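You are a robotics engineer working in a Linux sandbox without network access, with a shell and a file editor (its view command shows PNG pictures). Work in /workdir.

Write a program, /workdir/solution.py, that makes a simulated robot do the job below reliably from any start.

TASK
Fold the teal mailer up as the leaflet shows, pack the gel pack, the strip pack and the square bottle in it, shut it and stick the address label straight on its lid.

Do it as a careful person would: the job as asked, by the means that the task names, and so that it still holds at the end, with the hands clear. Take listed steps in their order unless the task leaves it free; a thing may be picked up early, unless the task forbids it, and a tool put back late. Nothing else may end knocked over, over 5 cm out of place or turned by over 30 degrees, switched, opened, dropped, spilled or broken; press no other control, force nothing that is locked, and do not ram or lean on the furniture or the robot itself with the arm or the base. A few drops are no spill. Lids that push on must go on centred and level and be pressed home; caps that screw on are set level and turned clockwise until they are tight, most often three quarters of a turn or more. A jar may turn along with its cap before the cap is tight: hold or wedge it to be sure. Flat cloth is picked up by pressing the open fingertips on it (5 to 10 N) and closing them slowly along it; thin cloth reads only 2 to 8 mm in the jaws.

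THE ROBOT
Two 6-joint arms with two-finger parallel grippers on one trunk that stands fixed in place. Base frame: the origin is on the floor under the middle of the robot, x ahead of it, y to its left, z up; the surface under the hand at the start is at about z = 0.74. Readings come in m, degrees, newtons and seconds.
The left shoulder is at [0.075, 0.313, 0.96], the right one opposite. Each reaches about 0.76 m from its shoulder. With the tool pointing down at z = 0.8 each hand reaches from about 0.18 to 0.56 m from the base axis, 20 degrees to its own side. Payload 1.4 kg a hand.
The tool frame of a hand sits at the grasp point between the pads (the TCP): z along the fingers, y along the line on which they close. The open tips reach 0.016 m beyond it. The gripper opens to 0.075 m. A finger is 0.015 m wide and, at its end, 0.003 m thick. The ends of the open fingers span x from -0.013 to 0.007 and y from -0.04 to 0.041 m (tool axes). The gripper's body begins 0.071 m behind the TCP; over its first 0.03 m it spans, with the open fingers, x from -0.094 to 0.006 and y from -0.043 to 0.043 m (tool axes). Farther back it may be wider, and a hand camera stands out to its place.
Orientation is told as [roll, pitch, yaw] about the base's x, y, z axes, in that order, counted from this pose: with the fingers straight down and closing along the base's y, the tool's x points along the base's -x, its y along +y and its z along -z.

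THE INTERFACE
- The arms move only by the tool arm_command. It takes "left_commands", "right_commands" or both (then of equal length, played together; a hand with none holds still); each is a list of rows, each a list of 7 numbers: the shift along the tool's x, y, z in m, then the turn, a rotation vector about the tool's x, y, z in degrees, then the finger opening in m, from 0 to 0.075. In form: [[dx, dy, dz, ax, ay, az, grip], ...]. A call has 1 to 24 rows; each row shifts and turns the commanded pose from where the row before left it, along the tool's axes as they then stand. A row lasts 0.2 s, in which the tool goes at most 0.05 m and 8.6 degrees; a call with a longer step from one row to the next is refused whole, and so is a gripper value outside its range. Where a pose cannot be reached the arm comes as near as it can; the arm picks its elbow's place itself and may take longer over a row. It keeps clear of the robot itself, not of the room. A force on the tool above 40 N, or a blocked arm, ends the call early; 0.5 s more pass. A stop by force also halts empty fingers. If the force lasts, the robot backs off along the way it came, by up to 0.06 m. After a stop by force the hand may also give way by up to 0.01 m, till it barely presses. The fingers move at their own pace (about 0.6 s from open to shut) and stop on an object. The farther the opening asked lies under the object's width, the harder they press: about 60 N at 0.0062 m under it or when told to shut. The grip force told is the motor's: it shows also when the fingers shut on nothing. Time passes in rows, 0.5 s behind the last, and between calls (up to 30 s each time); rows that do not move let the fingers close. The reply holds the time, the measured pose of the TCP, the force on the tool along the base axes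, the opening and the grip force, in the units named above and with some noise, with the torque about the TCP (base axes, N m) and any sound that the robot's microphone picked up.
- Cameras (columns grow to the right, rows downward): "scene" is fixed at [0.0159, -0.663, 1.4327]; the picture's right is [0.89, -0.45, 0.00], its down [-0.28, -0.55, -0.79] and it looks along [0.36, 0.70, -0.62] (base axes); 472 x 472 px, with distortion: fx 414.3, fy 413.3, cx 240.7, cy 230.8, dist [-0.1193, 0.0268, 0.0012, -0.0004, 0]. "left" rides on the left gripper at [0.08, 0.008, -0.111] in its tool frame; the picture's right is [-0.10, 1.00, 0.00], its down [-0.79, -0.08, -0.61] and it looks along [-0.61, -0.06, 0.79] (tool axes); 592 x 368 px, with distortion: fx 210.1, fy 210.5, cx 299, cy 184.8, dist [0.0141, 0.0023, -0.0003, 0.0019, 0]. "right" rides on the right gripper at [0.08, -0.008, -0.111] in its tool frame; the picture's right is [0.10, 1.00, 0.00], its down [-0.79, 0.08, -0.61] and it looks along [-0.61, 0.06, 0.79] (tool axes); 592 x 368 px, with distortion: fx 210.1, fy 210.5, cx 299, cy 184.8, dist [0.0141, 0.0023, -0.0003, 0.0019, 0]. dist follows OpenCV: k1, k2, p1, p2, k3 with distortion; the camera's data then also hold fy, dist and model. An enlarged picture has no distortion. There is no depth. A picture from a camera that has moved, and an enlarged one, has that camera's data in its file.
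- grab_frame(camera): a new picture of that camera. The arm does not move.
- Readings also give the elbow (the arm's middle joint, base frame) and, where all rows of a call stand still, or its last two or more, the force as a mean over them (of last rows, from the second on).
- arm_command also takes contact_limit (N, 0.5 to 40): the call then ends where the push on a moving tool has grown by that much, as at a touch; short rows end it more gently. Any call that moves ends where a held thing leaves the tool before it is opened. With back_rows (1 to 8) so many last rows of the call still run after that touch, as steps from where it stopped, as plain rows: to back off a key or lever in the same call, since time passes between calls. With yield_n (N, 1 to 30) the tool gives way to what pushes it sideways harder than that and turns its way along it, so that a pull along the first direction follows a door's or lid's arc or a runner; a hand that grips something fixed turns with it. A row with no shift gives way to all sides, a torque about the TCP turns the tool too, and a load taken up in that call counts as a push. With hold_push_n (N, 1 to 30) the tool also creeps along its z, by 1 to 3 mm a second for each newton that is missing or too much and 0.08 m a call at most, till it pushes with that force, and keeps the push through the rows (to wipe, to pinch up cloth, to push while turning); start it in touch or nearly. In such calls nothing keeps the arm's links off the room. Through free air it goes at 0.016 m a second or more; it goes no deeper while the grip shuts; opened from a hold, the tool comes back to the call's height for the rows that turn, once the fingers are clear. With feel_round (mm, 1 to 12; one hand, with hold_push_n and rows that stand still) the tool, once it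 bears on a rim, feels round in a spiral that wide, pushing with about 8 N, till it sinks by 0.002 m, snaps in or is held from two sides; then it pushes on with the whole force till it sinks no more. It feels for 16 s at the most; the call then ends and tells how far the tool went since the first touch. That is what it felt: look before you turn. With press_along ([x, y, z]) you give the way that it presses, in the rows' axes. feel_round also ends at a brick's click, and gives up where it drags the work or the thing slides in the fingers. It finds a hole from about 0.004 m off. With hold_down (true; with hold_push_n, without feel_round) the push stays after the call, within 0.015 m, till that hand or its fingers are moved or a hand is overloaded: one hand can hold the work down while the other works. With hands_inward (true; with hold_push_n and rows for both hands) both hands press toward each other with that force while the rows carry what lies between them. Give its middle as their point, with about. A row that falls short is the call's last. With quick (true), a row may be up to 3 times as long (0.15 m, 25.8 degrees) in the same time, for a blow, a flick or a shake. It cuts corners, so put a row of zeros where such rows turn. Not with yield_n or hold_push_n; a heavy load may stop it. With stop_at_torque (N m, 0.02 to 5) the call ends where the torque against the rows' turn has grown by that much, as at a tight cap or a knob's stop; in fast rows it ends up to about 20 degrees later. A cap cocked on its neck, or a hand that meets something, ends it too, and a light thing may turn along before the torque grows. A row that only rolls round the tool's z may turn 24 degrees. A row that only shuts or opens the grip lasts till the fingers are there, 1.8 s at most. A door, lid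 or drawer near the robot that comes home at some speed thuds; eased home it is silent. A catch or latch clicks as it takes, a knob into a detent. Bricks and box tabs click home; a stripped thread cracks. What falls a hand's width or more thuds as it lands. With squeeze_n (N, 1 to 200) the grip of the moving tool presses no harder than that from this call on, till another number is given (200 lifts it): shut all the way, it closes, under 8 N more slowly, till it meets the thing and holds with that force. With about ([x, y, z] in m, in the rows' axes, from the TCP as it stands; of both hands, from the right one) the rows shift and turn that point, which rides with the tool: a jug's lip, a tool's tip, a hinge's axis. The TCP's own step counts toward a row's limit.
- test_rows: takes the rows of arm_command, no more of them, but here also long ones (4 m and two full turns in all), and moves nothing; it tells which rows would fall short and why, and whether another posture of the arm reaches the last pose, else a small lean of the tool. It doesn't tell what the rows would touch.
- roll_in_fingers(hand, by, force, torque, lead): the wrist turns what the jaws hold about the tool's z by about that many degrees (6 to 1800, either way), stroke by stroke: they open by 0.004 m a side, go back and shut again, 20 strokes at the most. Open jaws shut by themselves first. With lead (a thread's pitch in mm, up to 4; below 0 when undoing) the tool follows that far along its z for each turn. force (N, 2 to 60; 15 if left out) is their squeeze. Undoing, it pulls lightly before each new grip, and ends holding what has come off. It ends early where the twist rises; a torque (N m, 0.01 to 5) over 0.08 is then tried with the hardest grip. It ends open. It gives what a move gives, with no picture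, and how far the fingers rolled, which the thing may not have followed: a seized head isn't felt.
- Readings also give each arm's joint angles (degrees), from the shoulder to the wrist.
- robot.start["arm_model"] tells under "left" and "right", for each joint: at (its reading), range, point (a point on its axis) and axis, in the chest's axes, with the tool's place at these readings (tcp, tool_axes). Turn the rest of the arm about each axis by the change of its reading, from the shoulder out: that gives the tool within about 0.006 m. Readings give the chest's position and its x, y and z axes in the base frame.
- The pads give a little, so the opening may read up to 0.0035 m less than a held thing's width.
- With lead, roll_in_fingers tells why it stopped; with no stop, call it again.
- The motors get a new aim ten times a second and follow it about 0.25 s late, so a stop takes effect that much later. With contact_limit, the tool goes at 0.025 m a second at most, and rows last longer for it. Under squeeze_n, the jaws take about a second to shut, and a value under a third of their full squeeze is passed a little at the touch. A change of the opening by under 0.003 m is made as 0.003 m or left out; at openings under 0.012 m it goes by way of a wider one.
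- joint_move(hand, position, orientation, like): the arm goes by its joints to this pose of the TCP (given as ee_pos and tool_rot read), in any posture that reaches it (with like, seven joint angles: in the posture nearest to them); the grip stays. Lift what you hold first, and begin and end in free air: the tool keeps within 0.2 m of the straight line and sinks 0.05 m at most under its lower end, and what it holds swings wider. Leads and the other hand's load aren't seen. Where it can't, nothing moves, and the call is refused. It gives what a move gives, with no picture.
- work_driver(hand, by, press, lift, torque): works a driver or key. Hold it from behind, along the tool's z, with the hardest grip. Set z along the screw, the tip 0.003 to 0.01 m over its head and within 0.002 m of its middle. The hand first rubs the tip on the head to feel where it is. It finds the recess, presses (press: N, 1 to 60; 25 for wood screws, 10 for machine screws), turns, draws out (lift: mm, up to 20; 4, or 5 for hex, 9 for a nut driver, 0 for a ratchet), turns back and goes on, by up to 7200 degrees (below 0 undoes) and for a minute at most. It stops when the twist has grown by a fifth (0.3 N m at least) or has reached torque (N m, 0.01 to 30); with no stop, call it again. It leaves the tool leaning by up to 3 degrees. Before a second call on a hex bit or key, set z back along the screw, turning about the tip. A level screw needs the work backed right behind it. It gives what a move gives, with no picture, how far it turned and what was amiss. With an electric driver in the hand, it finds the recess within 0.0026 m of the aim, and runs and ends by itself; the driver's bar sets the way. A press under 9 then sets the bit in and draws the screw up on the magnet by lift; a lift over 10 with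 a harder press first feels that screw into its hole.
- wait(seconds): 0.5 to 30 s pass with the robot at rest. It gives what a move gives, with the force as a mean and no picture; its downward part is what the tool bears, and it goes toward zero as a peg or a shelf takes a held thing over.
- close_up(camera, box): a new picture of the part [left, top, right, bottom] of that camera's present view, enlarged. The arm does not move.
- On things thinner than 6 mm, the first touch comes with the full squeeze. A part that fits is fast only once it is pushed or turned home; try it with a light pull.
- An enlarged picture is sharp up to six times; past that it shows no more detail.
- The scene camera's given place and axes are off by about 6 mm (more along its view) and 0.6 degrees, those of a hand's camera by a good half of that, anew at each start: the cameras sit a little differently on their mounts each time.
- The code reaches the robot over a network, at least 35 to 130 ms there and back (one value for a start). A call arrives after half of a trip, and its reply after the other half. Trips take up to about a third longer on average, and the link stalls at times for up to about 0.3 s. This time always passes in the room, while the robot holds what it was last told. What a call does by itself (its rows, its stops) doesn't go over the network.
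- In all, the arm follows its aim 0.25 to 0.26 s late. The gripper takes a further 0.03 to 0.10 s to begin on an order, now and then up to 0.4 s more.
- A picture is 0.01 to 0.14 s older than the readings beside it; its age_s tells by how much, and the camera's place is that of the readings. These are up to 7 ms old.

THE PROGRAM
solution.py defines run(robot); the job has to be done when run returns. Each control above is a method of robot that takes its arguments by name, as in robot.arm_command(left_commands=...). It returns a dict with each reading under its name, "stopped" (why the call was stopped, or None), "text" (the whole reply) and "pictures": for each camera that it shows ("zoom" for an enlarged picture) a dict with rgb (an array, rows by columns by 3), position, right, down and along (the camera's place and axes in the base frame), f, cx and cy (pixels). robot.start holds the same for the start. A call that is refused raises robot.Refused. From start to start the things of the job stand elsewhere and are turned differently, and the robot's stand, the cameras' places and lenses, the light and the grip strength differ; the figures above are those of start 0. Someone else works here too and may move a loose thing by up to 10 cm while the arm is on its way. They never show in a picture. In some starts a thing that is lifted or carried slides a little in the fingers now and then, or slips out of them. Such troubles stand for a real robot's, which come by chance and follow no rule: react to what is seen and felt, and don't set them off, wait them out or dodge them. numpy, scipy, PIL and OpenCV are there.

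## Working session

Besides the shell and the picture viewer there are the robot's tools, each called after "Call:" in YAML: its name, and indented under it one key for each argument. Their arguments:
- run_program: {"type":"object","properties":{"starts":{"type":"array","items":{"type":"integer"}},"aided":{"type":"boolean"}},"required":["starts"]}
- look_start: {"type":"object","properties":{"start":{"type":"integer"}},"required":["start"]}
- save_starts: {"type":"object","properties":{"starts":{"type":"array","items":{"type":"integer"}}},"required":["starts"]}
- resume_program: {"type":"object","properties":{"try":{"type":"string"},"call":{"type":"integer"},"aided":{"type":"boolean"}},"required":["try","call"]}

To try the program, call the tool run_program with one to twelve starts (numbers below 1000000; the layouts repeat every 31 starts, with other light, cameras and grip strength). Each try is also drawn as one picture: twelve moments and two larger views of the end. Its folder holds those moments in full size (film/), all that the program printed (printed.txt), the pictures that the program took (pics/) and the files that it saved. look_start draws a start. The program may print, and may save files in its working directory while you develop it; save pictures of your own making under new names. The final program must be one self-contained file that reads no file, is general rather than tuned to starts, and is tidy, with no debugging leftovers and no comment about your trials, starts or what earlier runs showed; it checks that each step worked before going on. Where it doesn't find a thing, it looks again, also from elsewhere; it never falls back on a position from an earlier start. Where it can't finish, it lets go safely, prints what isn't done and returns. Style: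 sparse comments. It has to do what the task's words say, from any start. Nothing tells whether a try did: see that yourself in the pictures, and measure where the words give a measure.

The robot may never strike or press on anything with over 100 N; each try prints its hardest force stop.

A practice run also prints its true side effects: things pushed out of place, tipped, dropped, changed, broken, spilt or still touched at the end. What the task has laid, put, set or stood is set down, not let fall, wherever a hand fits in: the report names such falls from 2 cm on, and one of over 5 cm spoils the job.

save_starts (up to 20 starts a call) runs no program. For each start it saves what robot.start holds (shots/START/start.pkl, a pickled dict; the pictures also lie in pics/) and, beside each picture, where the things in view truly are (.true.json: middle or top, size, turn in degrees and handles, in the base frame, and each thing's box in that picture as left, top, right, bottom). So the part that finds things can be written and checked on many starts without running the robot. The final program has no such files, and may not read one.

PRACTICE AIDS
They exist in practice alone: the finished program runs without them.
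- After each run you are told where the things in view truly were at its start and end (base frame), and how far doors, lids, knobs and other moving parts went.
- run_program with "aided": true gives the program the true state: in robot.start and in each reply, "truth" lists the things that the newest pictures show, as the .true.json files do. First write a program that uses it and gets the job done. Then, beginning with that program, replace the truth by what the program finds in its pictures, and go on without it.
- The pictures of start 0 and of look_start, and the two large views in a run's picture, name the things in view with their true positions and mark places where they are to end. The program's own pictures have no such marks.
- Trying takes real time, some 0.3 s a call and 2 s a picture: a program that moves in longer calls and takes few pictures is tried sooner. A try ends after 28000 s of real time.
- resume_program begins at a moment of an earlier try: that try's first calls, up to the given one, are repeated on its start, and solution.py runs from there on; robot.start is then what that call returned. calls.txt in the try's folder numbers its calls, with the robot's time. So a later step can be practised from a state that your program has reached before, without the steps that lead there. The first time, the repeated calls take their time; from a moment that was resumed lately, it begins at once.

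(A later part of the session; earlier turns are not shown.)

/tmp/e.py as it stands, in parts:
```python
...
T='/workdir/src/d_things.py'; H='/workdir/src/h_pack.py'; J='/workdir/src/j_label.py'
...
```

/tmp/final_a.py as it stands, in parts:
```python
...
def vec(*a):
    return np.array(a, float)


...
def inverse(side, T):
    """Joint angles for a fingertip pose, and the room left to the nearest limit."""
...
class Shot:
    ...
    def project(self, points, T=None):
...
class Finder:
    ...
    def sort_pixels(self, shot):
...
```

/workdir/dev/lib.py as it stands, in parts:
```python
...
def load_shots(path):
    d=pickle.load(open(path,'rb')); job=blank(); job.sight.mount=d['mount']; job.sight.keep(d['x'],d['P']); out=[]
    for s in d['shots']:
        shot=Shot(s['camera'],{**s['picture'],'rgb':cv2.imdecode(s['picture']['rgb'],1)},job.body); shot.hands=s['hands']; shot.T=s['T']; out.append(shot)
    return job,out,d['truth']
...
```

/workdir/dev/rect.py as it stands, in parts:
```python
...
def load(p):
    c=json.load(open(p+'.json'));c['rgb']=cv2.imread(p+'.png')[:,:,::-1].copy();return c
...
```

View /workdir/pics/m.png

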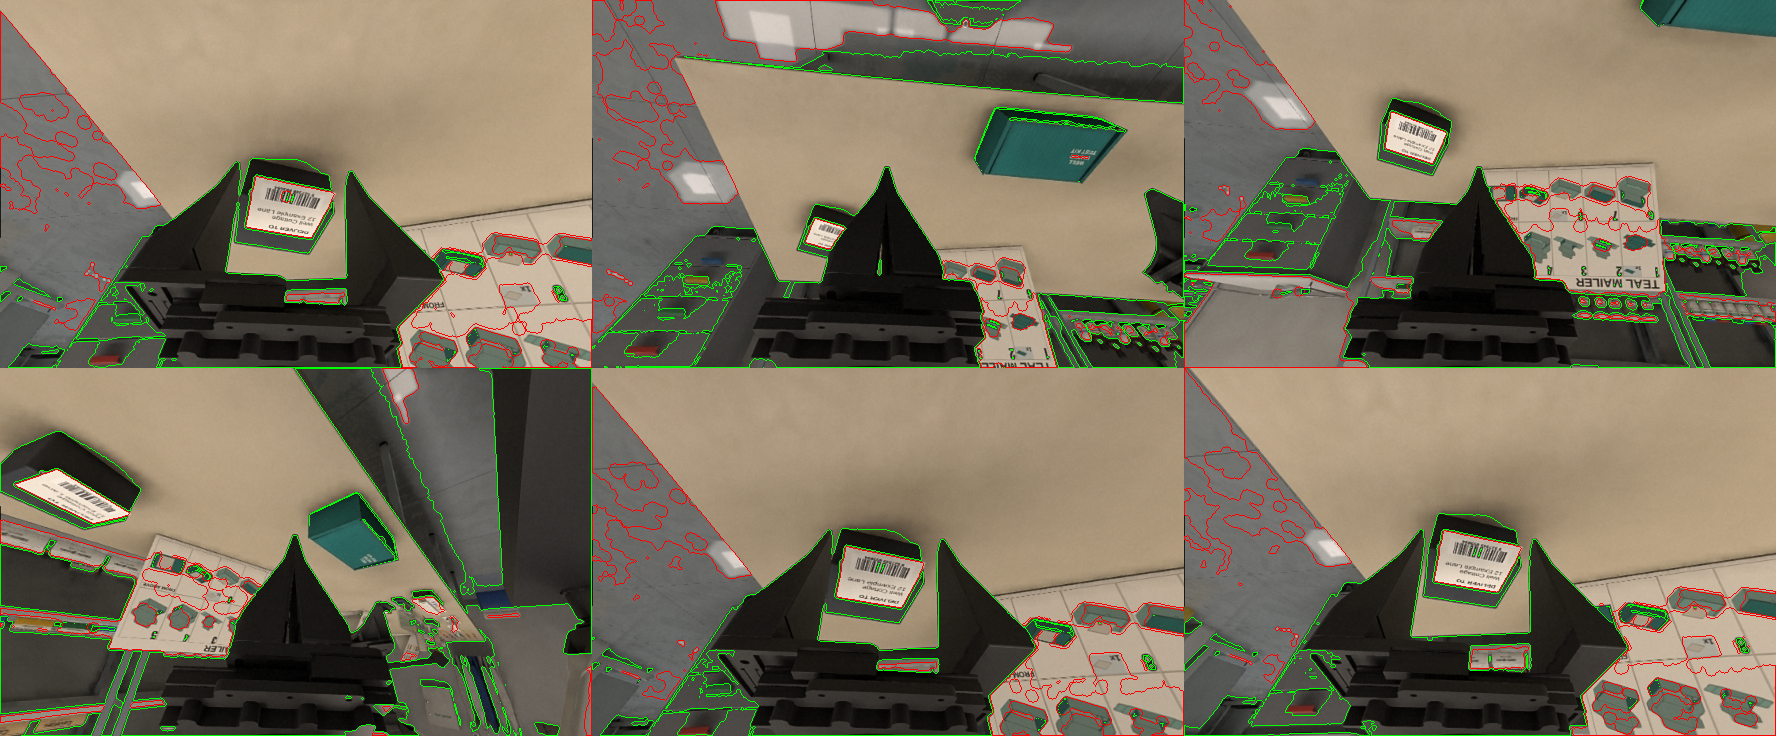

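```bash
cd /workdir; cat src/b_arm.py; cat src/a_geom.py; tail -25 runs/136_start143/calls.txt | cut -c1-200; grep "address label" runs/136_start143/log.txt | head -3 | cut -c1-200
```

```text
# ---------------------------------------------------------------- arms

WRIST = vec(-44.0, 0, -166.3)
TIP = vec(0, 0, 16.0)
UPPER, FORE, FORE_RISE, DROP = 264.0, np.hypot(245, 60), bearing((245, 60)), 74.0
LOW = vec(-140, -88, 20, -88, -88, -118)
HIGH = vec(140, 118, 175, 88, 88, 118)
STIFFNESS = vec(80, 80, 80, 10, 11, 10) * np.radians(1000)
FRICTION = vec(0.24, 0.54, 0.45, 0.31, 0.37, 0.33)
SIDE = {'left': 1, 'right': -1}


def forward(side, q):
    """Pose of the fingertips for joint angles q."""
    pitch, rise = q[1] + q[2] + q[3] - 180, 90 + FORE_RISE - q[1] - q[2]
    r = 20 + UPPER * sin(q[1]) + FORE * cos(rise) - DROP * sin(pitch)
    z = 960 + UPPER * cos(q[1]) + FORE * sin(rise) - DROP * cos(pitch)
    R = turn(Z * q[0]) @ turn(Y * pitch) @ turn(X * q[4]) @ turn(Z * q[5]) @ DOWN
    return pose(vec(60 + r * cos(q[0]), 300 * side + r * sin(q[0]), z) + R @ (TIP - WRIST), R)


def inverse(side, T):
    """Joint angles for a fingertip pose, and the room left to the nearest limit."""
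    w = apply(T, WRIST - TIP) - (60, 300 * side, 960)
    swing = bearing(w)
    R = turn(-Z * swing) @ T[:3, :3] @ DOWN
    pitch = bearing((R[2, 2], R[0, 2]))
    lean = -np.degrees(np.arcsin(np.clip(R[1, 2], -1, 1)))
    r, z = np.hypot(w[0], w[1]) - 20 + DROP * sin(pitch), w[2] + DROP * cos(pitch)
    d = np.hypot(r, z)
    up = bearing((r, z)) + np.degrees(np.arccos(min(1, (UPPER ** 2 + d * d - FORE ** 2) / (2 * UPPER * d))))
    rise = bearing((r - UPPER * cos(up), z - UPPER * sin(up)))
    q = vec(swing, 90 - up, FORE_RISE + up - rise, pitch + 90 - FORE_RISE + rise, lean, bearing((R[1, 1], R[1, 0])))
    return q, min((q - LOW).min(), (HIGH - q).min()) + min(0, UPPER + FORE - d)


def levers(side, q):
    """The torque on each joint for a unit push of the fingertips along x, y and z."""
    return np.array([forward(side, q + d)[:3, 3] - forward(side, q)[:3, 3] for d in np.eye(6) / 100]) * np.degrees(100)


def axes(side, q):
    return np.array([rotvec(forward(side, q + d) @ inv(forward(side, q))) for d in np.eye(6) / 100]) * 100


def bent(side, T, push):
    """The pose to command so that the fingertips push like this at T."""
    q = inverse(side, T)[0]
    return forward(side, q + levers(side, q) @ push / STIFFNESS)


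class Aim:
    """A waypoint: the fingertips' pose, opening and push, the folds that have changed by then, and what may be touched."""

    def __init__(self, T, grip=None, push=(0, 0, 0), folds=None, touch=(), twist=(0, 0, 0)):
        self.T, self.grip, self.folds, self.touch, self.holds_on = T, grip, folds or {}, touch, False
        self.push, self.twist = np.array(push, float), np.array(twist, float)


class Arm:
    """One arm. Its poses are those of the point between the fingertips."""

    def __init__(self, name, reading):
        self.name, self.side = name, SIDE[name]
        self.bias, self.slack, self.strayed = np.zeros(6), np.zeros(6), False
        self.note(reading)
        self.grip = min(75.0, self.width)
        self.restart(self.read)

    def note(self, reading):
        R = Rotation.from_euler('xyz', reading[self.name + '_tool_rot'], degrees=True).as_matrix() @ DOWN
        self.read = pose(np.array(reading[self.name + '_ee_pos']) * 1000, R) @ pose(TIP)
        self.width = reading[self.name + '_grip_width'] * 1000

    def restart(self, T):
        self.sent, self.wanted, self.push, self.twist = T, T, np.zeros(3), np.zeros(3)

    def to_true(self, T, bias=None):
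        q = inverse(self.side, T)[0]
        return forward(self.side, q + (self.bias if bias is None else bias)) @ inv(forward(self.side, q)) @ T

    def to_read(self, T):
        return self.to_true(T, -self.bias)

    def room(self, T):
        return inverse(self.side, self.to_read(T))[1]

    @property
    def at(self):
        return self.to_true(self.read)

    @property
    def goal(self):
        return self.to_true(self.wanted)

    @property
    def lag(self):
        return np.linalg.norm((self.wanted - self.read)[:3, 3])

    @property
    def force(self):
        """The push of the fingertips, from how far the soft joints have given."""
        q = inverse(self.side, self.read)[0]
        given = inverse(self.side, self.sent)[0] - q
        A = levers(self.side, q) / (STIFFNESS * FRICTION)[:, None]
        return np.linalg.lstsq(A, given / FRICTION, rcond=None)[0]

    def stiffness(self, along):
        return 1 / (np.square(levers(self.side, inverse(self.side, self.read)[0]) @ along) / STIFFNESS).sum() / np.radians(1)

    def push_for(self, shift):
        """How much more push it takes to make up for this shift of the fingertips."""
        J = levers(self.side, inverse(self.side, self.read)[0])
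        return np.linalg.solve(J.T @ (J / STIFFNESS[:, None]) * np.radians(1), shift)

    def commands(self, stations):
        """Poses to command so that the joints, with their give and friction, pass through these stations."""
        last, out = inverse(self.side, self.read)[0], []
        for T, grip, (push, twist) in stations:
            q, room = inverse(self.side, T)
            if room < -30 or room < -12 and np.linalg.norm((forward(self.side, np.clip(q, LOW, HIGH)) - T)[:3, 3]) > 40:
                raise Failure(f'the {self.name} arm cannot reach far enough')
            self.slack, last = np.clip(self.slack + (q - last) / 0.25, -1, 1), q
            give = levers(self.side, q) @ push / STIFFNESS if push.any() else 0
            give = give + (axes(self.side, q) @ twist / STIFFNESS if twist.any() else 0)
            out.append((forward(self.side, np.clip(q + FRICTION * self.slack + give, LOW, HIGH)), grip))
        return out


def row(A, B, grip):
    step = pose(TIP) @ inv(A) @ B @ pose(-TIP)
    return [*map(float, step[:3, 3] / 1000), *map(float, rotvec(step)), float(np.clip(grip, 0, 75)) / 1000]


def rows_needed(A, B, speed, spin):
    step = row(A, B, 0)
    return max(np.linalg.norm(step[:3]) * 5000 / speed, np.linalg.norm(step[3:6]) * 5 / spin)


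class Body:
    """Sends fingertip paths of one or both arms to the robot."""

    def __init__(self, robot):
        self.robot = robot
        self.left, self.right = Arm('left', robot.start), Arm('right', robot.start)
        self.clicks = 0

    def note(self, reply):
        for arm in (self.left, self.right):
            arm.note(reply)
            if reply['stopped']:
                arm.restart(arm.read)
                arm.strayed = True
        return self.hear(reply)

    def hear(self, reply):
        self.clicks += str(reply.get('heard')).count('click')
        return reply

    def move(self, paths, speed=150, spin=32, rest=0, again=2, **options):
        """Plays lists of poses or aims (arm -> list) in step. Where card springs out of the fingers, it goes on."""
        stations = {arm: [(arm.wanted, arm.grip, np.array([arm.push, arm.twist]))] for arm in paths}
        count, leg_of_station, leg_of_row = max(map(len, paths.values())), [], []
        for k in range(count):
            legs, n = {}, 1
            for arm, path in paths.items():
                A, g, f = stations[arm][-1]
                aim = path[min(k, len(path) - 1)]
                aim = aim if isinstance(aim, Aim) else Aim(aim)
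                B = arm.to_read(aim.T)
                n = max(n, rows_needed(A, B, speed, spin), np.linalg.norm(aim.push - f[0]) / 3)
                legs[arm] = A, B, g, g if aim.grip is None else aim.grip, f, np.array([aim.push, aim.twist])
            n = int(np.ceil(n - 1e-6))
            leg_of_station += [k] * n
            for arm, (A, B, g, h, f, e) in legs.items():
                stations[arm] += [(blend(A, B, t), g + (h - g) * t, f + (e - f) * t) for t in np.arange(1, n + 1) / n]
        tracks = {arm: [(arm.sent, arm.grip)] + arm.commands(s[1:] + s[-1:] * rest) for arm, s in stations.items()}
        rows, due = {arm: [] for arm in paths}, {arm: [] for arm in paths}
        for i, k in enumerate(leg_of_station + [count - 1] * rest):
            n = int(max(rows_needed(t[i][0], t[i + 1][0], 240, 42) for t in tracks.values())) + 1
            leg_of_row += [k] * n
            for arm, t in tracks.items():
                steps = [blend(t[i][0], t[i + 1][0], j / n) for j in range(n + 1)]
                rows[arm] += [row(A, B, t[i + 1][1]) for A, B in zip(steps, steps[1:])]
                due[arm] += [stations[arm][:i + 2][-1][0]] * n
        for arm in paths:
            arm.sent, (arm.wanted, arm.grip, (arm.push, arm.twist)) = tracks[arm][-1][0], stations[arm][-1]
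        holders = {other: [Aim(other.goal, other.grip, other.push)] for other in (self.left, self.right)
                   if other not in paths and other.push.any()}
        for i in range(0, len(leg_of_row), 24):
            part = {arm.name + '_commands': r[i:i + 24] for arm, r in rows.items()}
            reply = self.note(self.robot.arm_command(**part, **options))
            if reply['stopped']:
                if holders:
                    self.move(holders, again=0)
                slipped = re.findall(r'row (\d+).*left the tool', reply['stopped'])
                if slipped and again:
                    done = min(i + int(slipped[0]), len(leg_of_row)) - 1
                    for arm in paths:
                        arm.grip = rows[arm][done][6] * 1000
                    remaining = {arm: path[min(leg_of_row[done], len(path) - 1):] for arm, path in paths.items()}
                    return self.move(remaining, speed, spin, rest, again - 1, **options)
                break
            for arm in paths:
                short = arm.name + ' hand out of reach' in reply['text']
                arm.strayed |= short
                if short and np.linalg.norm((due[arm][:i + 24][-1] - arm.read)[:3, 3]) > 30:
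                    arm.restart(arm.read)
                    raise Failure(f'the {arm.name} hand cannot reach far enough')
        return reply

    def jump(self, arm, T):
        """A move by the joints, which also renews the commanded pose."""
        goal = arm.to_read(T)
        angles = Rotation.from_matrix(goal[:3, :3] @ DOWN).as_euler('xyz', degrees=True)
        try:
            reply = self.robot.joint_move(hand=arm.name, position=(apply(goal, -TIP) / 1000).tolist(),
                                          orientation=angles.tolist())
        except self.robot.Refused:
            return False
        arm.restart(goal)
        arm.strayed = False
        return not self.note(reply)['stopped']


"""Folds the teal mailer, packs it, shuts it and labels it. Lengths in mm, angles in degrees."""
import itertools
import re
from contextlib import suppress

import cv2
import numpy as np
from scipy.optimize import least_squares
from scipy.spatial import ConvexHull, cKDTree
from scipy.spatial.transform import Rotation

X, Y, Z = np.eye(3)
DOWN = np.diag([-1.0, 1.0, -1.0])
TABLE = 740.0
SIGNS = {count: list(itertools.product((1, -1), repeat=count)) for count in (1, 2, 3)}


class Failure(Exception):
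    pass


class NoRoom(Failure):
    pass


# ---------------------------------------------------------------- geometry

def vec(*a):
    return np.array(a, float)


def unit(v):
    v = np.asarray(v, float)
    return v / np.maximum(np.linalg.norm(v, axis=-1, keepdims=True), 1e-12)


def sin(a):
    return np.sin(np.radians(a))


def cos(a):
    return np.cos(np.radians(a))


def bearing(v):
    return float(np.degrees(np.arctan2(v[1], v[0])))


def wrap(a, period=360.0):
    return (a + period / 2) % period - period / 2


def turn(rotvec):
    return cv2.Rodrigues(np.radians(np.asarray(rotvec, float)))[0]


def rotvec(R):
    return Rotation.from_matrix(R[:3, :3]).as_rotvec(degrees=True)


def pose(p=(0, 0, 0), R=None):
    T = np.eye(4)
    T[:3, 3] = p
    if R is not None:
        T[:3, :3] = R[:3, :3]
    return T


def inv(T):
    return pose(-T[:3, :3].T @ T[:3, 3], T[:3, :3].T)


def apply(T, points):
    return np.asarray(points, float) @ T[:3, :3].T + T[:3, 3]


def about(point, rv):
    R = turn(rv)
    return pose(point - R @ point, R)


def flat(x, y, yaw, z=TABLE):
    return pose((x, y, z), turn(Z * yaw))


def shifted(T, d):
    return pose(T[:3, 3] + d, T)


def blend(A, B, t):
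    return pose(A[:3, 3] + t * (B[:3, 3] - A[:3, 3]), A[:3, :3] @ turn(t * rotvec(inv(A) @ B)))


547 834.9 s joint_move
548 839.9 s arm_command
549 843.4 s arm_command
550 843.5 s close_up
551 845.6 s arm_command
552 845.7 s close_up
553 848.9 s arm_command
554 849.0 s grab_frame
555 853.0 s arm_command
556 855.4 s arm_command
557 855.5 s grab_frame
558 857.3 s arm_command
559 857.5 s grab_frame
560 859.9 s arm_command
561 860.0 s grab_frame
562 863.9 s arm_command
563 864.0 s grab_frame
564 866.4 s arm_command
565 866.5 s grab_frame
566 869.4 s arm_command
567 870.8 s arm_command
568 872.4 s arm_command
569 874.5 s arm_command
570 876.3 s arm_command
571 880.1 s arm_command
[30] find address label 0.99 at [ 627.4 -411.2   75. ] off [-12.6   5.8] 0.0
[554] missed address label 0.63
[561] find address label 0.99 at [ 626.2 -408.6   75. ] off [-13.8   8.4] 1.6
```

```bash
cd /workdir; cat src/d_sight.py; cat src/c_room.py
```

```text
# ---------------------------------------------------------------- seeing

CELL = 4.0
GRID = np.dstack(np.meshgrid(np.arange(-150, 1100, CELL), np.arange(-750, 750, CELL), TABLE, indexing='ij'))


def stencil(outlines, yaw):
    size = int(np.linalg.norm(np.vstack(outlines)[:, :2], axis=1).max() / CELL) + 2
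    out = np.zeros((2 * size + 1, 2 * size + 1), 'f4')
    for outline in outlines:
        corners = (outline @ turn(Z * yaw).T)[:, 1::-1] / CELL + size
        cv2.fillConvexPoly(out, cv2.convexHull(np.round(corners).astype('i4')), 1)
    return out


def mean_under(layer, mask):
    return cv2.filter2D(layer.astype('f4'), -1, mask / mask.sum(), borderType=cv2.BORDER_CONSTANT)


def best_place(scores, step):
    """The best score and its place, where scores(yaw) rates each cell of the grid."""
    score, (j, i), yaw = max((*cv2.minMaxLoc(scores(yaw))[1::2], yaw) for yaw in range(0, 360, step))
    return score, flat(*GRID[i, j, :2], yaw)


def given_pose(picture):
    u, _, v = np.linalg.svd(np.array([picture['right'], picture['down'], picture['along']]).T)
    return pose(np.array(picture['position']) * 1000, u @ v)


def sample(image, uv):
    uv = np.clip(uv, -50, 5000).astype('f4')
    grid = uv if uv.ndim == 3 else uv[None]
    out = cv2.remap(image, grid[..., 0], grid[..., 1], cv2.INTER_LINEAR, borderMode=cv2.BORDER_REPLICATE)
    return out if uv.ndim == 3 else out[0]


class Shot:
    def __init__(self, camera, picture, body):
        self.camera, self.picture = camera, picture
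        self.rgb = np.asarray(picture['rgb'], 'f4')
        r, g, b = cv2.split(self.rgb)
        self.teal = g - r - np.maximum(0, b - g)
        self.light = (r + g + b) / 3
        self.card = (cv2.blur(self.teal, (3, 3)) > 0.2 * cv2.blur(g, (3, 3)) + 3).astype('f4')
        self.vote = self.card - ((r > 1.1 * b) & (self.light > 80))
        self.given = given_pose(picture)
        self.hands = {arm.name: (arm.read, arm.width) for arm in (body.left, body.right)}
        self.T = self.given

    def project(self, points, T=None):
        c = self.picture
        d = apply(inv(self.T if T is None else T), points)
        z = np.maximum(d[..., 2], 1)
        x, y = d[..., 0] / z, d[..., 1] / z
        k1, k2, p1, p2, _ = c.get('dist', [0] * 5)
        r2 = np.minimum(x * x + y * y, 3.5)
        g = 1 + k1 * r2 + k2 * r2 * r2
        return np.stack([c['f'] * (x * g + 2 * p1 * x * y + p2 * (r2 + 2 * np.minimum(x * x, 4))) + c['cx'],
                         c.get('fy', c['f']) * (y * g + p1 * (r2 + 2 * np.minimum(y * y, 4)) + 2 * p2 * x * y)
                         + c['cy']], -1)

    def rays(self, uv):
        c = self.picture
        K = np.array([[c['f'], 0, c['cx']], [0, c.get('fy', c['f']), c['cy']], [0, 0, 1]])
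        xy = cv2.undistortPoints(np.asarray(uv, float).reshape(-1, 1, 2), K, np.array(c.get('dist', [0.0] * 5)))[:, 0]
        return np.c_[xy, np.ones(len(xy))] @ self.T[:3, :3].T

    def on_level(self, uv, z):
        d = self.rays(uv)
        return self.T[:3, 3] + d * ((z - self.T[2, 3]) / d[:, 2:])

    def covered(self, placed):
        mask = np.zeros(self.teal.shape, 'u1')
        for name, T in zip(NAMES, placed):
            corners = apply(T, PANELS[name][3])
            if apply(inv(self.T), corners)[:, 2].min() > 20:
                cv2.fillConvexPoly(mask, np.round(self.project(corners)).astype('i4'), 1)
        return mask

    def overlap(self, place, folds):
        """How well the mailer, placed and folded like this, would cover the teal in the picture and not the table."""
        mask = self.covered([place @ T for T in frames(folds).values()])
        return (self.vote * mask).sum() / max(self.card.sum(), 0.05 * mask.size)

    def within(self, uv, border=4):
        h, w = self.teal.shape
        return (uv[..., 0] > border) & (uv[..., 0] < w - border) & (uv[..., 1] > border) & (uv[..., 1] < h - border)


def through_card(eye, points, placed, own):
    """Which points are hidden from the eye by another panel."""
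    hidden = np.zeros(len(points), bool)
    for k, name in enumerate(NAMES):
        back = inv(placed[k])
        e, p = apply(back, eye), apply(back, points)
        t = (HALF - e[2]) / (p[:, 2] - e[2] + 1e-9)
        hit = e[:2] + t[:, None] * (p - e)[:, :2]
        corners = PANELS[name][3][:, :2]
        along = unit(np.roll(corners, -1, 0) - corners)
        normal = np.c_[along[:, 1], -along[:, 0]]
        inside = (hit @ normal.T - (corners * normal).sum(1)).max(1) < 2
        hidden |= inside & (t > 0) & (t < 1) & (own != k)
    return hidden


class Sight:
    """Keeps one estimate of the joint offsets, the camera mounts, the mailer's place and its folds."""
    BIAS = {'left': slice(0, 6), 'right': slice(6, 12)}
    MOUNT = {'left': slice(12, 18), 'right': slice(18, 24), 'scene': slice(24, 30)}
    PLACE, FOLDS, SIZE = slice(30, 36), slice(36, 52), 52
    PLAY = vec(0.17, 0.1, 0.15, 0.2, 0.12, 0.25)

    def __init__(self, robot, body):
        self.robot, self.body = robot, body
        self.x = np.zeros(self.SIZE)
        spread = [1, 1, 1, 2, 2, 2.5] * 2 + [3, 3, 3, 0.4, 0.4, 0.4] * 2 + [7, 7, 12, 0.7, 0.7, 0.7] + [0.01] * 22
        self.P = np.diag(np.square(spread))
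        self.mount = {name: inv(getattr(body, name).read) @ given_pose(robot.start['pictures'][name]) for name in SIDE}

    def place_of(self, x):
        px, py, yaw, lift, *tilt = x[self.PLACE]
        return flat(px, py, yaw, TABLE + lift) @ pose(R=turn((*tilt, 0)))

    @property
    def place(self):
        return self.place_of(self.x)

    @property
    def folds(self):
        return dict(zip(CREASES, self.x[self.FOLDS]))

    def reset(self, i, value, spread):
        self.P[i, :] = self.P[:, i] = 0
        self.x[i], self.P[i, i] = value, spread ** 2

    def expect(self, name, angle, spread):
        self.reset(self.FOLDS.start + CREASES.index(name), angle, spread)

    def expect_place(self, T, spread):
        for k, (value, scale) in enumerate(((T[0, 3], 1), (T[1, 3], 1), (bearing(T[:, 0]), 0.5))):
            self.reset(self.PLACE.start + k, value, spread * scale)

    def camera_of(self, shot, x, play=0):
        m = x[self.MOUNT[shot.camera]]
        fix = pose(m[:3], turn(m[3:]))
        if shot.camera == 'scene':
            return shot.given @ fix
        hand = getattr(self.body, shot.camera).to_true(shot.hands[shot.camera][0], x[self.BIAS[shot.camera]] + play)
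        return hand @ self.mount[shot.camera] @ fix

    def shoot(self, camera, box=None):
        if box is None:
            picture = self.body.hear(self.robot.grab_frame(camera=camera))['pictures'][camera]
        else:
            picture = self.body.hear(self.robot.close_up(camera=camera, box=[int(v) for v in box]))['pictures']['zoom']
        shot = Shot(camera, picture, self.body)
        shot.T = self.camera_of(shot, self.x)
        return shot

    def zoom(self, camera, points, margin=8):
        """An enlarged picture around these points."""
        whole = Shot(camera, self.robot.start['pictures'][camera], self.body)
        uv = whole.project(points, self.camera_of(whole, self.x))
        size = np.array(whole.teal.shape[::-1])
        low, high = np.clip(uv.min(0) - margin, 0, size), np.clip(uv.max(0) + margin, 0, size)
        span = size * max(((high - low) / size).max(), 0.17)
        if span[0] > 0.85 * size[0]:
            return self.shoot(camera)
        corner = np.clip((low + high - span) / 2, 0, size - span)
        return self.shoot(camera, [*corner, *(corner + span)])

    def hand_mask(self, shot, grow=5):
        mask = np.zeros(shot.teal.shape, 'u1')
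        for name, (read, width) in shot.hands.items():
            T = getattr(self.body, name).to_true(read)
            for k, part in enumerate(CASING + fingers(width)):
                points = apply(T, part)
                if (name != shot.camera or k not in (1, 2, 3)) and apply(inv(shot.T), points)[:, 2].min() > 5:
                    cv2.fillConvexPoly(mask, cv2.convexHull(np.clip(shot.project(points), -3e3, 3e3).astype('i4')), 1)
        return cv2.dilate(mask, np.ones((grow, grow), 'u1')).astype('f4')

    def keep(self, x, P):
        self.x, self.P = x[:self.SIZE].copy(), P[:self.SIZE, :self.SIZE].copy()
        for name in SIDE:
            getattr(self.body, name).bias = self.x[self.BIAS[name]].copy()

    def see_fingertips(self, arm):
        """Finds how the camera sits on its mount from the tips of the open fingers."""
        tips = np.array([(4.5, s * (arm.width / 2 + 1), 0) for s in (1, -1)])
        shot = self.zoom(arm.name, apply(arm.at, tips), 30)
        level = np.percentile(shot.rgb[..., 1], 70)
        dark = cv2.morphologyEx((cv2.blur(shot.rgb[..., 1], (3, 3)) < 0.6 * level).astype('u1'), cv2.MORPH_OPEN,
                                np.ones((5, 5), 'u1'))
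        _, blobs = cv2.connectedComponents(dark)
        seen = []
        for tip in tips:
            end, root = shot.project(apply(arm.at, [tip, tip + (-4, np.sign(tip[1]) * 3, -28)]))
            u, v = np.clip(root, 0, np.array(dark.shape[::-1]) - 1).astype(int)
            pixels = np.argwhere(blobs == blobs[v, u])[:, ::-1]
            reach = pixels @ unit(end - root)
            seen.append(pixels[reach > reach.max() - 3].mean(0) + 2 * unit(end - root))
            if not dark[v, u] or np.linalg.norm(seen[-1] - end) > 0.085 * shot.picture['f']:
                return False

        def miss(x):
            return (shot.project(apply(arm.to_true(arm.read, x[self.BIAS[arm.name]]), tips),
                                 self.camera_of(shot, x)) - seen).ravel() / 1.5

        J = np.array([(miss(self.x + d) - miss(self.x)) * 100 for d in np.eye(self.SIZE) / 100]).T
        S = np.linalg.inv(J @ self.P @ J.T + np.eye(4))
        if miss(self.x) @ S @ miss(self.x) > 25:
            return False
        gain = self.P @ J.T @ S
        self.keep(self.x - gain @ miss(self.x), self.P - gain @ J @ self.P)
        return True

    def find_blank(self, shots):
        """Searches the whole table for the flat blank; returns the share of it that was seen."""
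        votes = [sample(shot.vote, uv) * shot.within(uv) for shot in shots for uv in [shot.project(GRID)]]
        votes = sum(votes) / np.maximum(sum(map(abs, votes)), 1)
        outlines = [panel[3] for panel in PANELS.values()]
        score, place = best_place(lambda yaw: mean_under(votes, stencil(outlines, yaw)), 3)
        self.expect_place(place, 20)
        return score

    def panels_of(self, x):
        place = self.place_of(x)
        return np.array([place @ T for T in frames(dict(zip(CREASES, x[self.FOLDS]))).values()])

    def match_edges(self, shot, placed, reach):
        """Pairs visible points of the cut edges with edges in the picture."""
        eye = shot.T[:3, 3]
        T = placed[EDGE_PANEL]
        world = np.einsum('nij,nj->ni', T[:, :3, :3], EDGE_AT) + T[:, :3, 3]
        face = np.sign(((eye - world) * T[:, :3, 2]).sum(1))[:, None] * HALF
        local, world = EDGE_AT + face * Z, world + face * T[:, :3, 2]
        out = np.einsum('nij,nj->ni', T[:, :3, :3], EDGE_OUT)
        uv = shot.project(world)
        along = shot.project(world + np.cross(T[:, :3, 2], out)) - uv
        n = unit(np.c_[along[:, 1], -along[:, 0]])
        n *= np.sign(((shot.project(world + out) - uv) * n).sum(1))[:, None]
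        ok = shot.within(uv) & ~through_card(eye, world, placed, EDGE_PANEL) & (sample(shot.masked, uv) < 0.5)
        ok &= (sample(shot.covered(placed), uv + 4 * n) == 0) | (abs(EDGE_AT[:, :2]) < (95, 50)).all(1) & (self.folds['back'] < 30)
        steps = np.arange(-reach, reach + 0.1, 0.5)
        line, d = uv[:, None] + n[:, None] * steps[:, None], n[:, None]
        drop = sample(shot.teal, line - d) - sample(shot.teal, line + d)
        fair = (sample(shot.card, line - 2.5 * d) > 0.5) & (sample(shot.card, line + 2.5 * d) < 0.5) \
            & (sample(shot.masked, line + 2 * d) < 0.5) & shot.within(line)
        k = (drop * fair * (1 - 0.4 * abs(steps) / reach)).argmax(1)
        peak = (drop * fair)[np.arange(len(k)), k]
        w = np.maximum(drop - peak[:, None] / 2, 0) * (abs(steps - steps[k][:, None]) < 2)
        found = uv + n * ((w * steps).sum(1) / (w.sum(1) + 1e-9))[:, None]
        shown = ok.sum()
        ok &= peak > 8
        return EDGE_PANEL[ok], local[ok], found[ok], n[ok], shown

    def fit(self, shots, reaches=(10, 7, 5, 3, 3)):
        """Fits the estimate to the pictures; returns the share of the visible outline that agrees."""
        size = self.SIZE + 6 * len(shots)
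        x = prior = np.r_[self.x, np.zeros(size - self.SIZE)]
        weight = np.diag(np.r_[np.zeros(self.SIZE), np.tile(self.PLAY, len(shots)) ** -2.0])
        weight[:self.SIZE, :self.SIZE] = np.linalg.inv(self.P)

        def cameras(x):
            return [self.camera_of(shot, x, play) for shot, play in zip(shots, x[self.SIZE:].reshape(-1, 6))]

        def misses(eyes, placed):
            out = []
            for shot, eye, (k, local, found, n, _) in zip(shots, eyes, pairs):
                world = np.einsum('nij,nj->ni', placed[k, :3, :3], local) + placed[k, :3, 3]
                out.append(((shot.project(world, eye) - found) * n).sum(1))
            return np.concatenate(out)

        for shot, eye in zip(shots, cameras(x)):
            shot.T = eye
            shot.masked = self.hand_mask(shot)
        for reach in reaches:
            eyes, placed = cameras(x), self.panels_of(x)
            for shot, eye in zip(shots, eyes):
                shot.T = eye
            pairs = [self.match_edges(shot, placed, reach) for shot in shots]
            r = misses(eyes, placed)
            J = np.array([(misses(eyes, self.panels_of(x + d)) if self.PLACE.start <= i < self.SIZE else
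                           misses(cameras(x + d), placed)) - r for i, d in enumerate(np.eye(size) / 100)]).T * 100
            step = np.zeros(size)
            for scale in (reach, reach / 2, reach / 4, reach / 5):
                w = 1 / (1 + ((r + J @ step) / scale) ** 2) / (0.6 * reach) ** 2
                H = weight + J.T @ (J * w[:, None])
                step = -np.linalg.solve(H, weight @ (x - prior) + J.T @ (w * r))
            x = x + step
        for shot, eye in zip(shots, cameras(x)):
            shot.T = eye
        share = (abs(r + J @ step) < 1.5).sum() / max(40, sum(pair[4] for pair in pairs))
        if share > 0.4:
            self.keep(x, np.linalg.inv(H))
        return share


def panel_points(outline, step=6.0):
    rim = [a + t * (b - a) for a, b in zip(outline, np.roll(outline, -1, 0))
           for t in np.arange(0, 1, step / np.linalg.norm(b - a))]
    low, high = outline.min(0), outline.max(0)
    inside = [(x, y, HALF) for x in np.arange(low[0] + 4, high[0], 9) for y in np.arange(low[1] + 4, high[1], 9)
              if cv2.pointPolygonTest(outline[:, :2].astype('f4'), (x, y), False) > 0]
    return np.array(rim + inside)


POINTS = {name: panel_points(panel[3]) for name, panel in PANELS.items()}


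# ---------------------------------------------------------------- room for the hands

NOTHING = np.zeros((0, 3))


def block(xs, ys, zs):
    return np.array([(x, y, z) for x in xs for y in ys for z in zs], float)


def solid(T, size, step=10.0):
    """Points that fill a cuboid."""
    return apply(T, block(*(np.linspace(-s / 2, s / 2, int(s / step) + 2) for s in size)))


CASING = [block((-94, 6), (-48, 48), (-117, -80)), block((-76, -12), (-32, 32), (-215, -117)),
          block((66, 100), (-22, 22), (-150, -115)), block((-20, 70), (-8, 8), (-140, -120))]
FINGER_CUTS = [block((x, 6), (0, t), (z,)) for z, x, t in ((0, -6, 3), (-22, -24, 8), (-45, -48, 18), (-62, -92, 27),
                                                           (-80, -94, 28))]
FINGER = [np.vstack(pair) for pair in zip(FINGER_CUTS, FINGER_CUTS[1:])]
CASING_FACES, FINGER_FACES = ([np.unique(ConvexHull(part).equations.round(6), axis=0) for part in parts]
                              for parts in (CASING, FINGER))
CASING_POINTS = np.unique(np.vstack([(p[:, None] + p).reshape(-1, 3) / 2 for p in CASING]), axis=0)
BULK, BULK_RADII = np.array([(87, -8, -136), (-44, -6, -195), (-37, -2, -59)]), vec(31, 52, 88)


def fingers(width):
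    return [(part + Y * width / 2) * (1, s, 1) for s in (1, -1) for part in FINGER]


def hand_points(T, width):
    return apply(T, np.vstack([CASING_POINTS] + fingers(width)))


def outside(faces, p):
    return min((p @ H[:, :3].T + H[:, 3]).max(1).min() for H in faces) if len(p) else 50.0


def hand_gaps(T, width, points):
    """How far the nearest of the points lies from the gripper's casing and from its fingers."""
    p = apply(inv(T), points)
    p = p[(abs(p - (0, 0, -105)) < (130, 90, 140)).all(1)]
    near = p[(p[:, 2] > -100) & (p[:, 0] < 30)]
    return (outside(CASING_FACES, p[p[:, 2] < -50]),
            outside(FINGER_FACES, np.c_[near[:, 0], abs(near[:, 1]) - width / 2, near[:, 2]]))


def link_points(side, T):
    """Points along the middle of the wrist's motor, the wrist and the forearm."""
    q = inverse(side, T)[0]
    out, wrist = vec(cos(q[0]), sin(q[0]), 0), apply(T, WRIST - TIP)
    pitch = q[1] + q[2] + q[3] - 180
    knuckle = wrist + DROP * (out * sin(pitch) + Z * cos(pitch))
    elbow = vec(60, 300 * side, 960) + out * (20 + UPPER * sin(q[1])) + Z * UPPER * cos(q[1])
    motor = wrist + 65 * (out * cos(pitch) - Z * sin(pitch))
    return np.vstack([np.linspace(motor, wrist, 3), (wrist + knuckle) / 2, np.linspace(knuckle, elbow, 8)])


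class Posture:
    """An arm as an obstacle."""

    def __init__(self, side, T, width):
        self.T, self.width, self.points, self.links = T, width, hand_points(T, width), link_points(side, T)

    def gap(self, other):
        gaps = [np.linalg.norm(self.links[:, None] - other.links, axis=2).min() - 100]
        for a, b in ((self, other), (other, self)):
            gaps += [*hand_gaps(a.T, a.width, b.points), np.linalg.norm(a.points[:, None] - b.links, axis=2).min() - 52]
        return min(gaps)

    def link_gap(self, points):
        return np.linalg.norm(self.links[:7, None] - points[::3], axis=2).min(initial=90) - 40

    def table_gap(self):
        z = self.points[:, 2] - TABLE
        upper = apply(inv(self.T), self.points)[:, 2] < -30
        return min(z[upper].min(), self.links[:, 2].min() - TABLE - 45)

    def trunk_gap(self):
        x, y, z = apply(self.T, BULK).T
        gaps = [np.linalg.norm(np.maximum(v, 0), axis=0) + np.minimum(v.max(0), 0)
                for v in (np.array([x - 150, z - 845]), np.array([x - 100, abs(abs(y) - 300) - 40, z - 962]))]
        return (np.minimum(*gaps) - BULK_RADII).min()


def search(misses, usual, spread, tries=24):
    """The values within the spread that miss least, with a slight liking for the usual ones."""
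    usual, spread = np.array(usual, float), np.array(spread, float)

    def residuals(u):
        return np.r_[misses(usual + u * spread), 0.25 * u]

    def cost(u):
        return np.square(residuals(u)).sum()

    best = np.zeros(len(usual))
    if cost(best) > 0.02:
        best = least_squares(residuals, best, jac=lambda u: slopes(residuals, u), bounds=(-1, 1), max_nfev=10,
                             ftol=0.02).x
    if cost(best) > 1:
        guess = min(np.random.default_rng(0).uniform(-0.8, 0.8, (tries, len(usual))), key=cost)
        best = min(best, least_squares(residuals, guess, jac=lambda u: slopes(residuals, u), bounds=(-1, 1),
                                       max_nfev=10, ftol=0.02).x, key=cost)
    return usual + best * spread


def slopes(function, x, step=0.03):
    here = function(x)
    return np.array([function(x + d) - here for d in np.eye(len(x)) * step]).T / step
```

```bash
cd /workdir; cat > /tmp/a.py <<'E'
exec(open('/workdir/dev/lib.py').read())
import json
np.set_printoptions(precision=2,suppress=True,linewidth=200)
for f in sorted(glob.glob('/workdir/runs/136_start143/shots_5[56][345]_feeder.pkl')):
    job,shots,truth=load_shots(f)
    s=shots[0]
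    print(f, {k:v for k,v in s.picture.items() if k in('age_s',)}, s.given[:3,3], s.given[:3,2]*100)
    print('  read',s.hands['right'][0][:3,3],inverse(-1,s.hands['right'][0]), 'bias',job.right.bias)
    print('  T',s.T[:3,3], 'label px', s.project(vec(640,-417,815)))
E
python3 /tmp/a.py; cat runs/136_start143/pics/614_right.json; grep -h "address label" runs/13[56]_start*/log.txt | cut -c1-100 | awk '{printf "%s | ", $0; if (NR%2==0) print ""}' | sed 's/find address label//g' | tail -40
```

```text
/workdir/runs/136_start143/shots_554_feeder.pkl {'age_s': 0.034} [ 452.1 -386.6 1002.7] [ 76.88 -10.2  -63.13]
  read [ 556.18 -401.86  897.68] (array([-11.53,  61.6 ,  25.61,  80.29,  -0.24,  -0.17]), np.float64(5.611178365750433)) bias [0.42 0.17 0.79 1.82 0.21 0.26]
  T [ 444.47 -381.15  999.35] label px [287.51 182.98]
/workdir/runs/136_start143/shots_563_feeder.pkl {'age_s': 0.022} [ 446.8 -384.   997. ] [ 73.91  -9.27 -66.72]
  read [ 551.18 -398.85  888.49] (array([-11.35,  60.64,  29.59,  78.78,  -0.17,  -0.35]), np.float64(9.224576444976194)) bias [0.42 0.17 0.79 1.82 0.21 0.26]
  T [ 441.98 -378.92  993.08] label px [285.05 193.48]
/workdir/runs/136_start143/shots_565_feeder.pkl {'age_s': 0.03} [ 444.4 -386.3  994.2] [ 73.32 -10.11 -67.24]
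  read [ 545.7  -402.17  883.54] (array([-11.78,  59.75,  32.45,  77.81,  -0.37,  -0.41]), np.float64(10.190760178832122)) bias [0.42 0.17 0.79 1.82 0.21 0.26]
  T [ 438.51 -381.28  990.07] label px [288.77 200.78]
{"position": [0.4468, -0.384, 0.997], "right": [0.1078, 0.994, -0.0186], "down": [0.6649, -0.0582, 0.7446], "along": [0.739, -0.0927, -0.6672], "f": 210.1, "cx": 299.0, "cy": 184.8, "fy": 210.5, "dist": [0.0141, 0.0023, -0.0003, 0.0019, 0], "model": "radial", "age_s": 0.022}[30]  0.98 at [ 420.6 -367.3   75. ] off [13.6  2.7] -0.0 | [708]  0.98 at [ 420.  -369.7   75. ] off [13.   0.3] -0.0 | 
[718]  0.98 at [ 420.  -369.7   75. ] off [13.   0.3] -0.0 | [30]  1.0 at [ 403.5 -272.2   75. ] off [1.5 4.8] 0.0 | 
[163] plan sweeping [ 32.  -6. 198.  18. 132.] [ 19.  24. 140.  -6.   6.  50.] 2.66 2r.casing:addres | [30]  0.86 at [ 542.3 -424.    75. ] off [-12.7 -11. ] -1.0 | 
[565]  0.81 at [ 576.8 -438.4   75. ] off [ 21.8 -25.4] 0.0 | [567]  0.74 at [ 546.3 -427.3   75. ] off [ -8.7 -14.3] -1.0 | 
[569]  1.0 at [ 547.2 -425.2   75. ] off [ -7.8 -12.2] -1.0 | [579]  1.0 at [ 546.6 -424.7   75. ] off [ -8.4 -11.7] -0.8 | 
[30]  0.75 at [ 511.6 -372.3   75. ] off [ 8.6 -1.3] -1.0 | [219] plan rolling [-4. 36.] [ 29.  36. 108.   5.   5.  50.] 0.35 0r.casing:address label=5 | 
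[578]  0.99 at [ 510.9 -372.5   75. ] off [ 7.9 -1.5] 0.4 | [30]  0.95 at [ 369.  -391.1   75. ] off [-9.   0.9] 0.6 | 
[601]  0.98 at [ 370.2 -392.3   75. ] off [-7.8 -0.3] 1.0 | [611]  0.98 at [ 369.5 -392.    75. ] off [-8.5  0. ] 1.0 | 
[30]  0.8 at [ 636.5 -243.4   75. ] off [ -8.5 -18.4] 0.6 | [564]  0.66 at [ 652.  -241.4   75. ] off [  7.  -16.4] -1.0 | 
[30]  0.93 at [ 516.3 -376.3   75. ] off [14.3 10.7] 1.4 | [556]  0.98 at [ 516.5 -377.9   75. ] off [14.5  9.1] 1.2 | 
[30]  0.99 at [ 424.8 -416.2   75. ] off [11.8 -3.2] 0.0 | [562]  0.98 at [ 424.3 -418.5   75. ] off [11.3 -5.5] 0.0 | 
[30]  0.84 at [ 479.2 -422.7   75. ] off [5.2 3.3] 0.0 | [252] plan rolling [ 1. 37.] [ 19.  36. 119.   6.   5.  50.] 0.29 0r.casing:address label=6 | 
[609]  0.98 at [ 480.2 -426.1   75. ] off [ 6.2 -0.1] 0.6 | [30]  0.88 at [ 409.7 -433.1   75. ] off [7.7 4.9] 2.0 | 
[563]  0.98 at [ 410. -434.   75.] off [8. 4.] -0.0 | [573]  0.98 at [ 410.1 -434.4   75. ] off [8.1 3.6] 0.4 | 
[30]  0.79 at [ 643.9 -389.3   75. ] off [-14.1  -7.3] -2.0 | [586]  0.56 at [ 666.4 -394.7   75. ] off [  8.4 -12.7] -0.4 | 
[596]  0.5 at [ 649.9 -393.    75. ] off [ -8.1 -11. ] 0.0 | [32]  0.98 at [ 522.8 -401.4   75. ] off [  5.8 -10.4] -1.0 | 
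[616]  0.97 at [ 519.7 -403.3   75. ] off [  2.7 -12.3] 0.0 | [626]  0.97 at [ 520.1 -403.6   75. ] off [  3.1 -12.6] -0.4 | 
[30]  0.69 at [ 573.8 -372.8   75. ] off [-12.2   0.2] 0.0 | [569]  0.96 at [ 584.9 -375.    75. ] off [-1.1 -2. ] 0.0 | 
[30]  0.85 at [ 450. -402.   75.] off [-11.  -5.] -1.0 | [545]  0.99 at [ 444.2 -405.7   75. ] off [-16.8  -8.7] 0.0 | 
[555]  0.99 at [ 444.3 -406.    75. ] off [-16.7  -9. ] 0.0 | [30]  0.99 at [ 627.4 -411.2   75. ] off [-12.6   5.8] 0.0 | 
[554] missed address label 0.63 | [561]  0.99 at [ 626.2 -408.6   75. ] off [-13.8   8.4] 1.6 | 
[563]  0.78 at [ 670.2 -423.1   75. ] off [30.2 -6.1] 0.0 | [565]  1.0 at [ 634. -414.   75.] off [-6.  3.] 1.0 | 
[30]  0.82 at [ 506.1 -394.5   75. ] off [ 7.1 -3.5] -1.2 | [565]  1.0 at [ 510.8 -392.    75. ] off [11.8 -1. ] 0.0 | 
[575]  1.0 at [ 511.1 -389.8   75. ] off [12.1  1.2] 0.6 | [30]  0.53 at [ 559.2 -393.8   75. ] off [ 7.2 11.2] 1.0 | 
[603]  0.99 at [ 563.4 -395.3   75. ] off [11.4  9.7] 0.6 | [30]  0.94 at [ 594.5 -245.1   75. ] off [8.5 9.9] 1.8 | 
[565]  0.98 at [ 596.8 -243.5   75. ] off [10.8 11.5] 1.6 | [575]  1.0 at [ 597.6 -242.6   75. ] off [11.6 12.4] 1.4 | 
[30]  1.0 at [ 620.3 -498.2   75. ] off [7.3 4.8] 2.0 | [569]  0.94 at [ 623.9 -501.1   75. ] off [10.9  1.9] 2.4 | 
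[30]  0.92 at [ 440.7 -522.4   75. ] off [ 2.7 -0.4] 2.0 | [552]  1.0 at [ 438.2 -524.6   75. ] off [ 0.2 -2.6] 0.0 | 
[562]  1.0 at [ 438.2 -524.6   75. ] off [ 0.2 -2.6] 0.0 | [30]  0.68 at [ 570.6 -318.9   75. ] off [-0.4  0.1] 1.0 | 
[212] plan sweeping [ 37.  -2. 188.   0. 143.] [  6.  15. 194.   7.   7.  50.] 0.29 2r.casing:addres | [573]  1.0 at [ 568.8 -317.2   75. ] off [-2.2  1.8] 1.0 | 
[583]  1.0 at [ 568.8 -317.2   75. ] off [-2.2  1.8] 0.6 | [30]  0.99 at [ 467.6 -451.7   75. ] off [ 5.6 -0.7] -1.0 | 
[591]  0.98 at [ 466.5 -454.5   75. ] off [ 4.5 -3.5] -0.2 | [601]  0.98 at [ 466.8 -454.9   75. ] off [ 4.8 -3.9] -0.4 | 
[30]  0.48 at [ 585.4 -265.8   75. ] off [20.4 18.2] -0.6 | [667]  0.75 at [ 573.4 -268.8   75. ] off [ 8.4 15.2] 1.4 | 
[30]  0.89 at [ 403.3 -272.2   75. ] off [1.3 4.8] 0.0 | [137] plan sweeping [ 24.  14. 129.   5. 124.] [ 6. 47. 46.  5.  4. 50.] 0.35 2r.casing:address labe | 
[155] plan sweeping [ 32. -20. 208.   0. 141.] [  5.  25. 168.   6.   7.  50.] 0.61 1r.casing:wR=6 2 | [526]  0.92 at [ 409.2 -270.6   75. ] off [7.2 6.4] 6.0 | 
```

```bash
cd /workdir; cat > /tmp/a.py <<'E'
exec(open('/workdir/dev/lib.py').read())
np.set_printoptions(precision=1,suppress=True,linewidth=200)
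for d in sorted(glob.glob('/workdir/runs/13[56]_start*')):
  for f in sorted(glob.glob(d+'/shots_*_feeder.pkl')):
    job,shots,truth=load_shots(f)
    s=shots[0]; T=s.T; job.finder.sort_pixels(s)
    t=truth['address label'] if isinstance(truth,dict) else [x for x in truth if x['name']=='address label'][0]
    p=np.array(t['middle'] if isinstance(t,dict) else t[0])*1000
    uv=s.project(p)
    n,lab,st,c=cv2.connectedComponentsWithStats((s.kinds['white']).astype('u1'))
    k=1+np.argmin([np.linalg.norm(c[i]-uv)+1000*(st[i,4]<800) for i in range(1,n)])
    q=inverse(-1,s.hands['right'][0])[0]
    print(f[14:], 'q',q,'pitch %.1f'%(q[1]+q[2]+q[3]-180),'bias',job.right.bias,'miss deg',np.degrees((c[k]-uv)/210))
E
python3 /tmp/a.py
```

```text
Traceback (most recent call last):
  File "/tmp/a.py", line 8, in <module>
    p=np.array(t['middle'] if isinstance(t,dict) else t[0])*1000
               ~^^^^^^^^^^
KeyError: 'middle'
```

```bash
cd /workdir; python3 -c "
import pickle;d=pickle.load(open('runs/136_start143/shots_554_feeder.pkl','rb'));print(d['truth']['address label'])"; grep -n "def keep_shots" -A12 dev/devtools.py; grep -n "def off" -A8 dev/devtools.py
```

```text
{'name': 'address label', 'centre': [0.64, -0.417, 0.815], 'size': [0.092, 0.092, 0.0], 'yaw': -112.0, 'tilt': 0, 'foot_top_z': [0.814, 0.816]}
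128:def keep_shots(job, tag, shots):
129-    out = [dict(camera=s.camera, picture={**s.picture, 'rgb': cv2.imencode('.png', np.asarray(s.picture['rgb']))[1]}, hands=s.hands, T=s.T) for s in shots]
130-    pickle.dump(dict(shots=out, truth=dict(SPY.truth), x=job.sight.x, P=job.sight.P, mount=job.sight.mount), open(f'shots_{SPY.n:03d}_{tag}.pkl', 'wb'))
131-def label_truth(job):
132-    t, m = SPY.fresh.get('address label'), SPY.truth.get('teal mailer lid')
133-    if not t: return 'no label'
134-    b = SPY.truth['teal mailer']
135-    return f"TRUE label {t['centre']} {t['yaw']} t{t['tilt']} {t['foot_top_z']} lid {m['centre']} {m.get('yaw')} {m['now']} box {b['centre']} {b['yaw']}"
136-def tab(job, arm, s, tag):
137-    job.sight.shoot(arm.name); f = true_folds(False); o, t, i = (f.get((n, s), 0) for n in ('outer', 'top', 'inner'))
138-    B = inv(job.sight.place); T = sided(s, B @ arm.at)
139-    log('tab', tag, f'o{o:.1f} t{t:.1f} i{i:.1f} x{98.3 + 58 * cos(o) + 6.7 * cos(o + t) + 57 * cos(o + t + i):.2f}', 'at', T[:3, 3], f'roll {np.degrees(np.arcsin(T[0, 2])):.1f}', 'F', B[:3, :3] @ arm.force * (s, 1, 1), f'w{arm.width:.1f}', 'tilt', SPY.truth['teal mailer']['tilt'], job.body.clicks)
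140-def in_box():
124:def off(name, place):
125-    t = SPY.truth.get(name)
126-    if place is None or not t: return ''
127-    return f"at {place[:3, 3] - Z * TABLE} off {place[:2, 3] - np.array(t['centre'][:2]) * 1000} {wrap(bearing(place[:, 0]) - t['yaw'], 360 if name == LABEL else 180):.1f}"
128-def keep_shots(job, tag, shots):
129-    out = [dict(camera=s.camera, picture={**s.picture, 'rgb': cv2.imencode('.png', np.asarray(s.picture['rgb']))[1]}, hands=s.hands, T=s.T) for s in shots]
130-    pickle.dump(dict(shots=out, truth=dict(SPY.truth), x=job.sight.x, P=job.sight.P, mount=job.sight.mount), open(f'shots_{SPY.n:03d}_{tag}.pkl', 'wb'))
131-def label_truth(job):
132-    t, m = SPY.fresh.get('address label'), SPY.truth.get('teal mailer lid')
```

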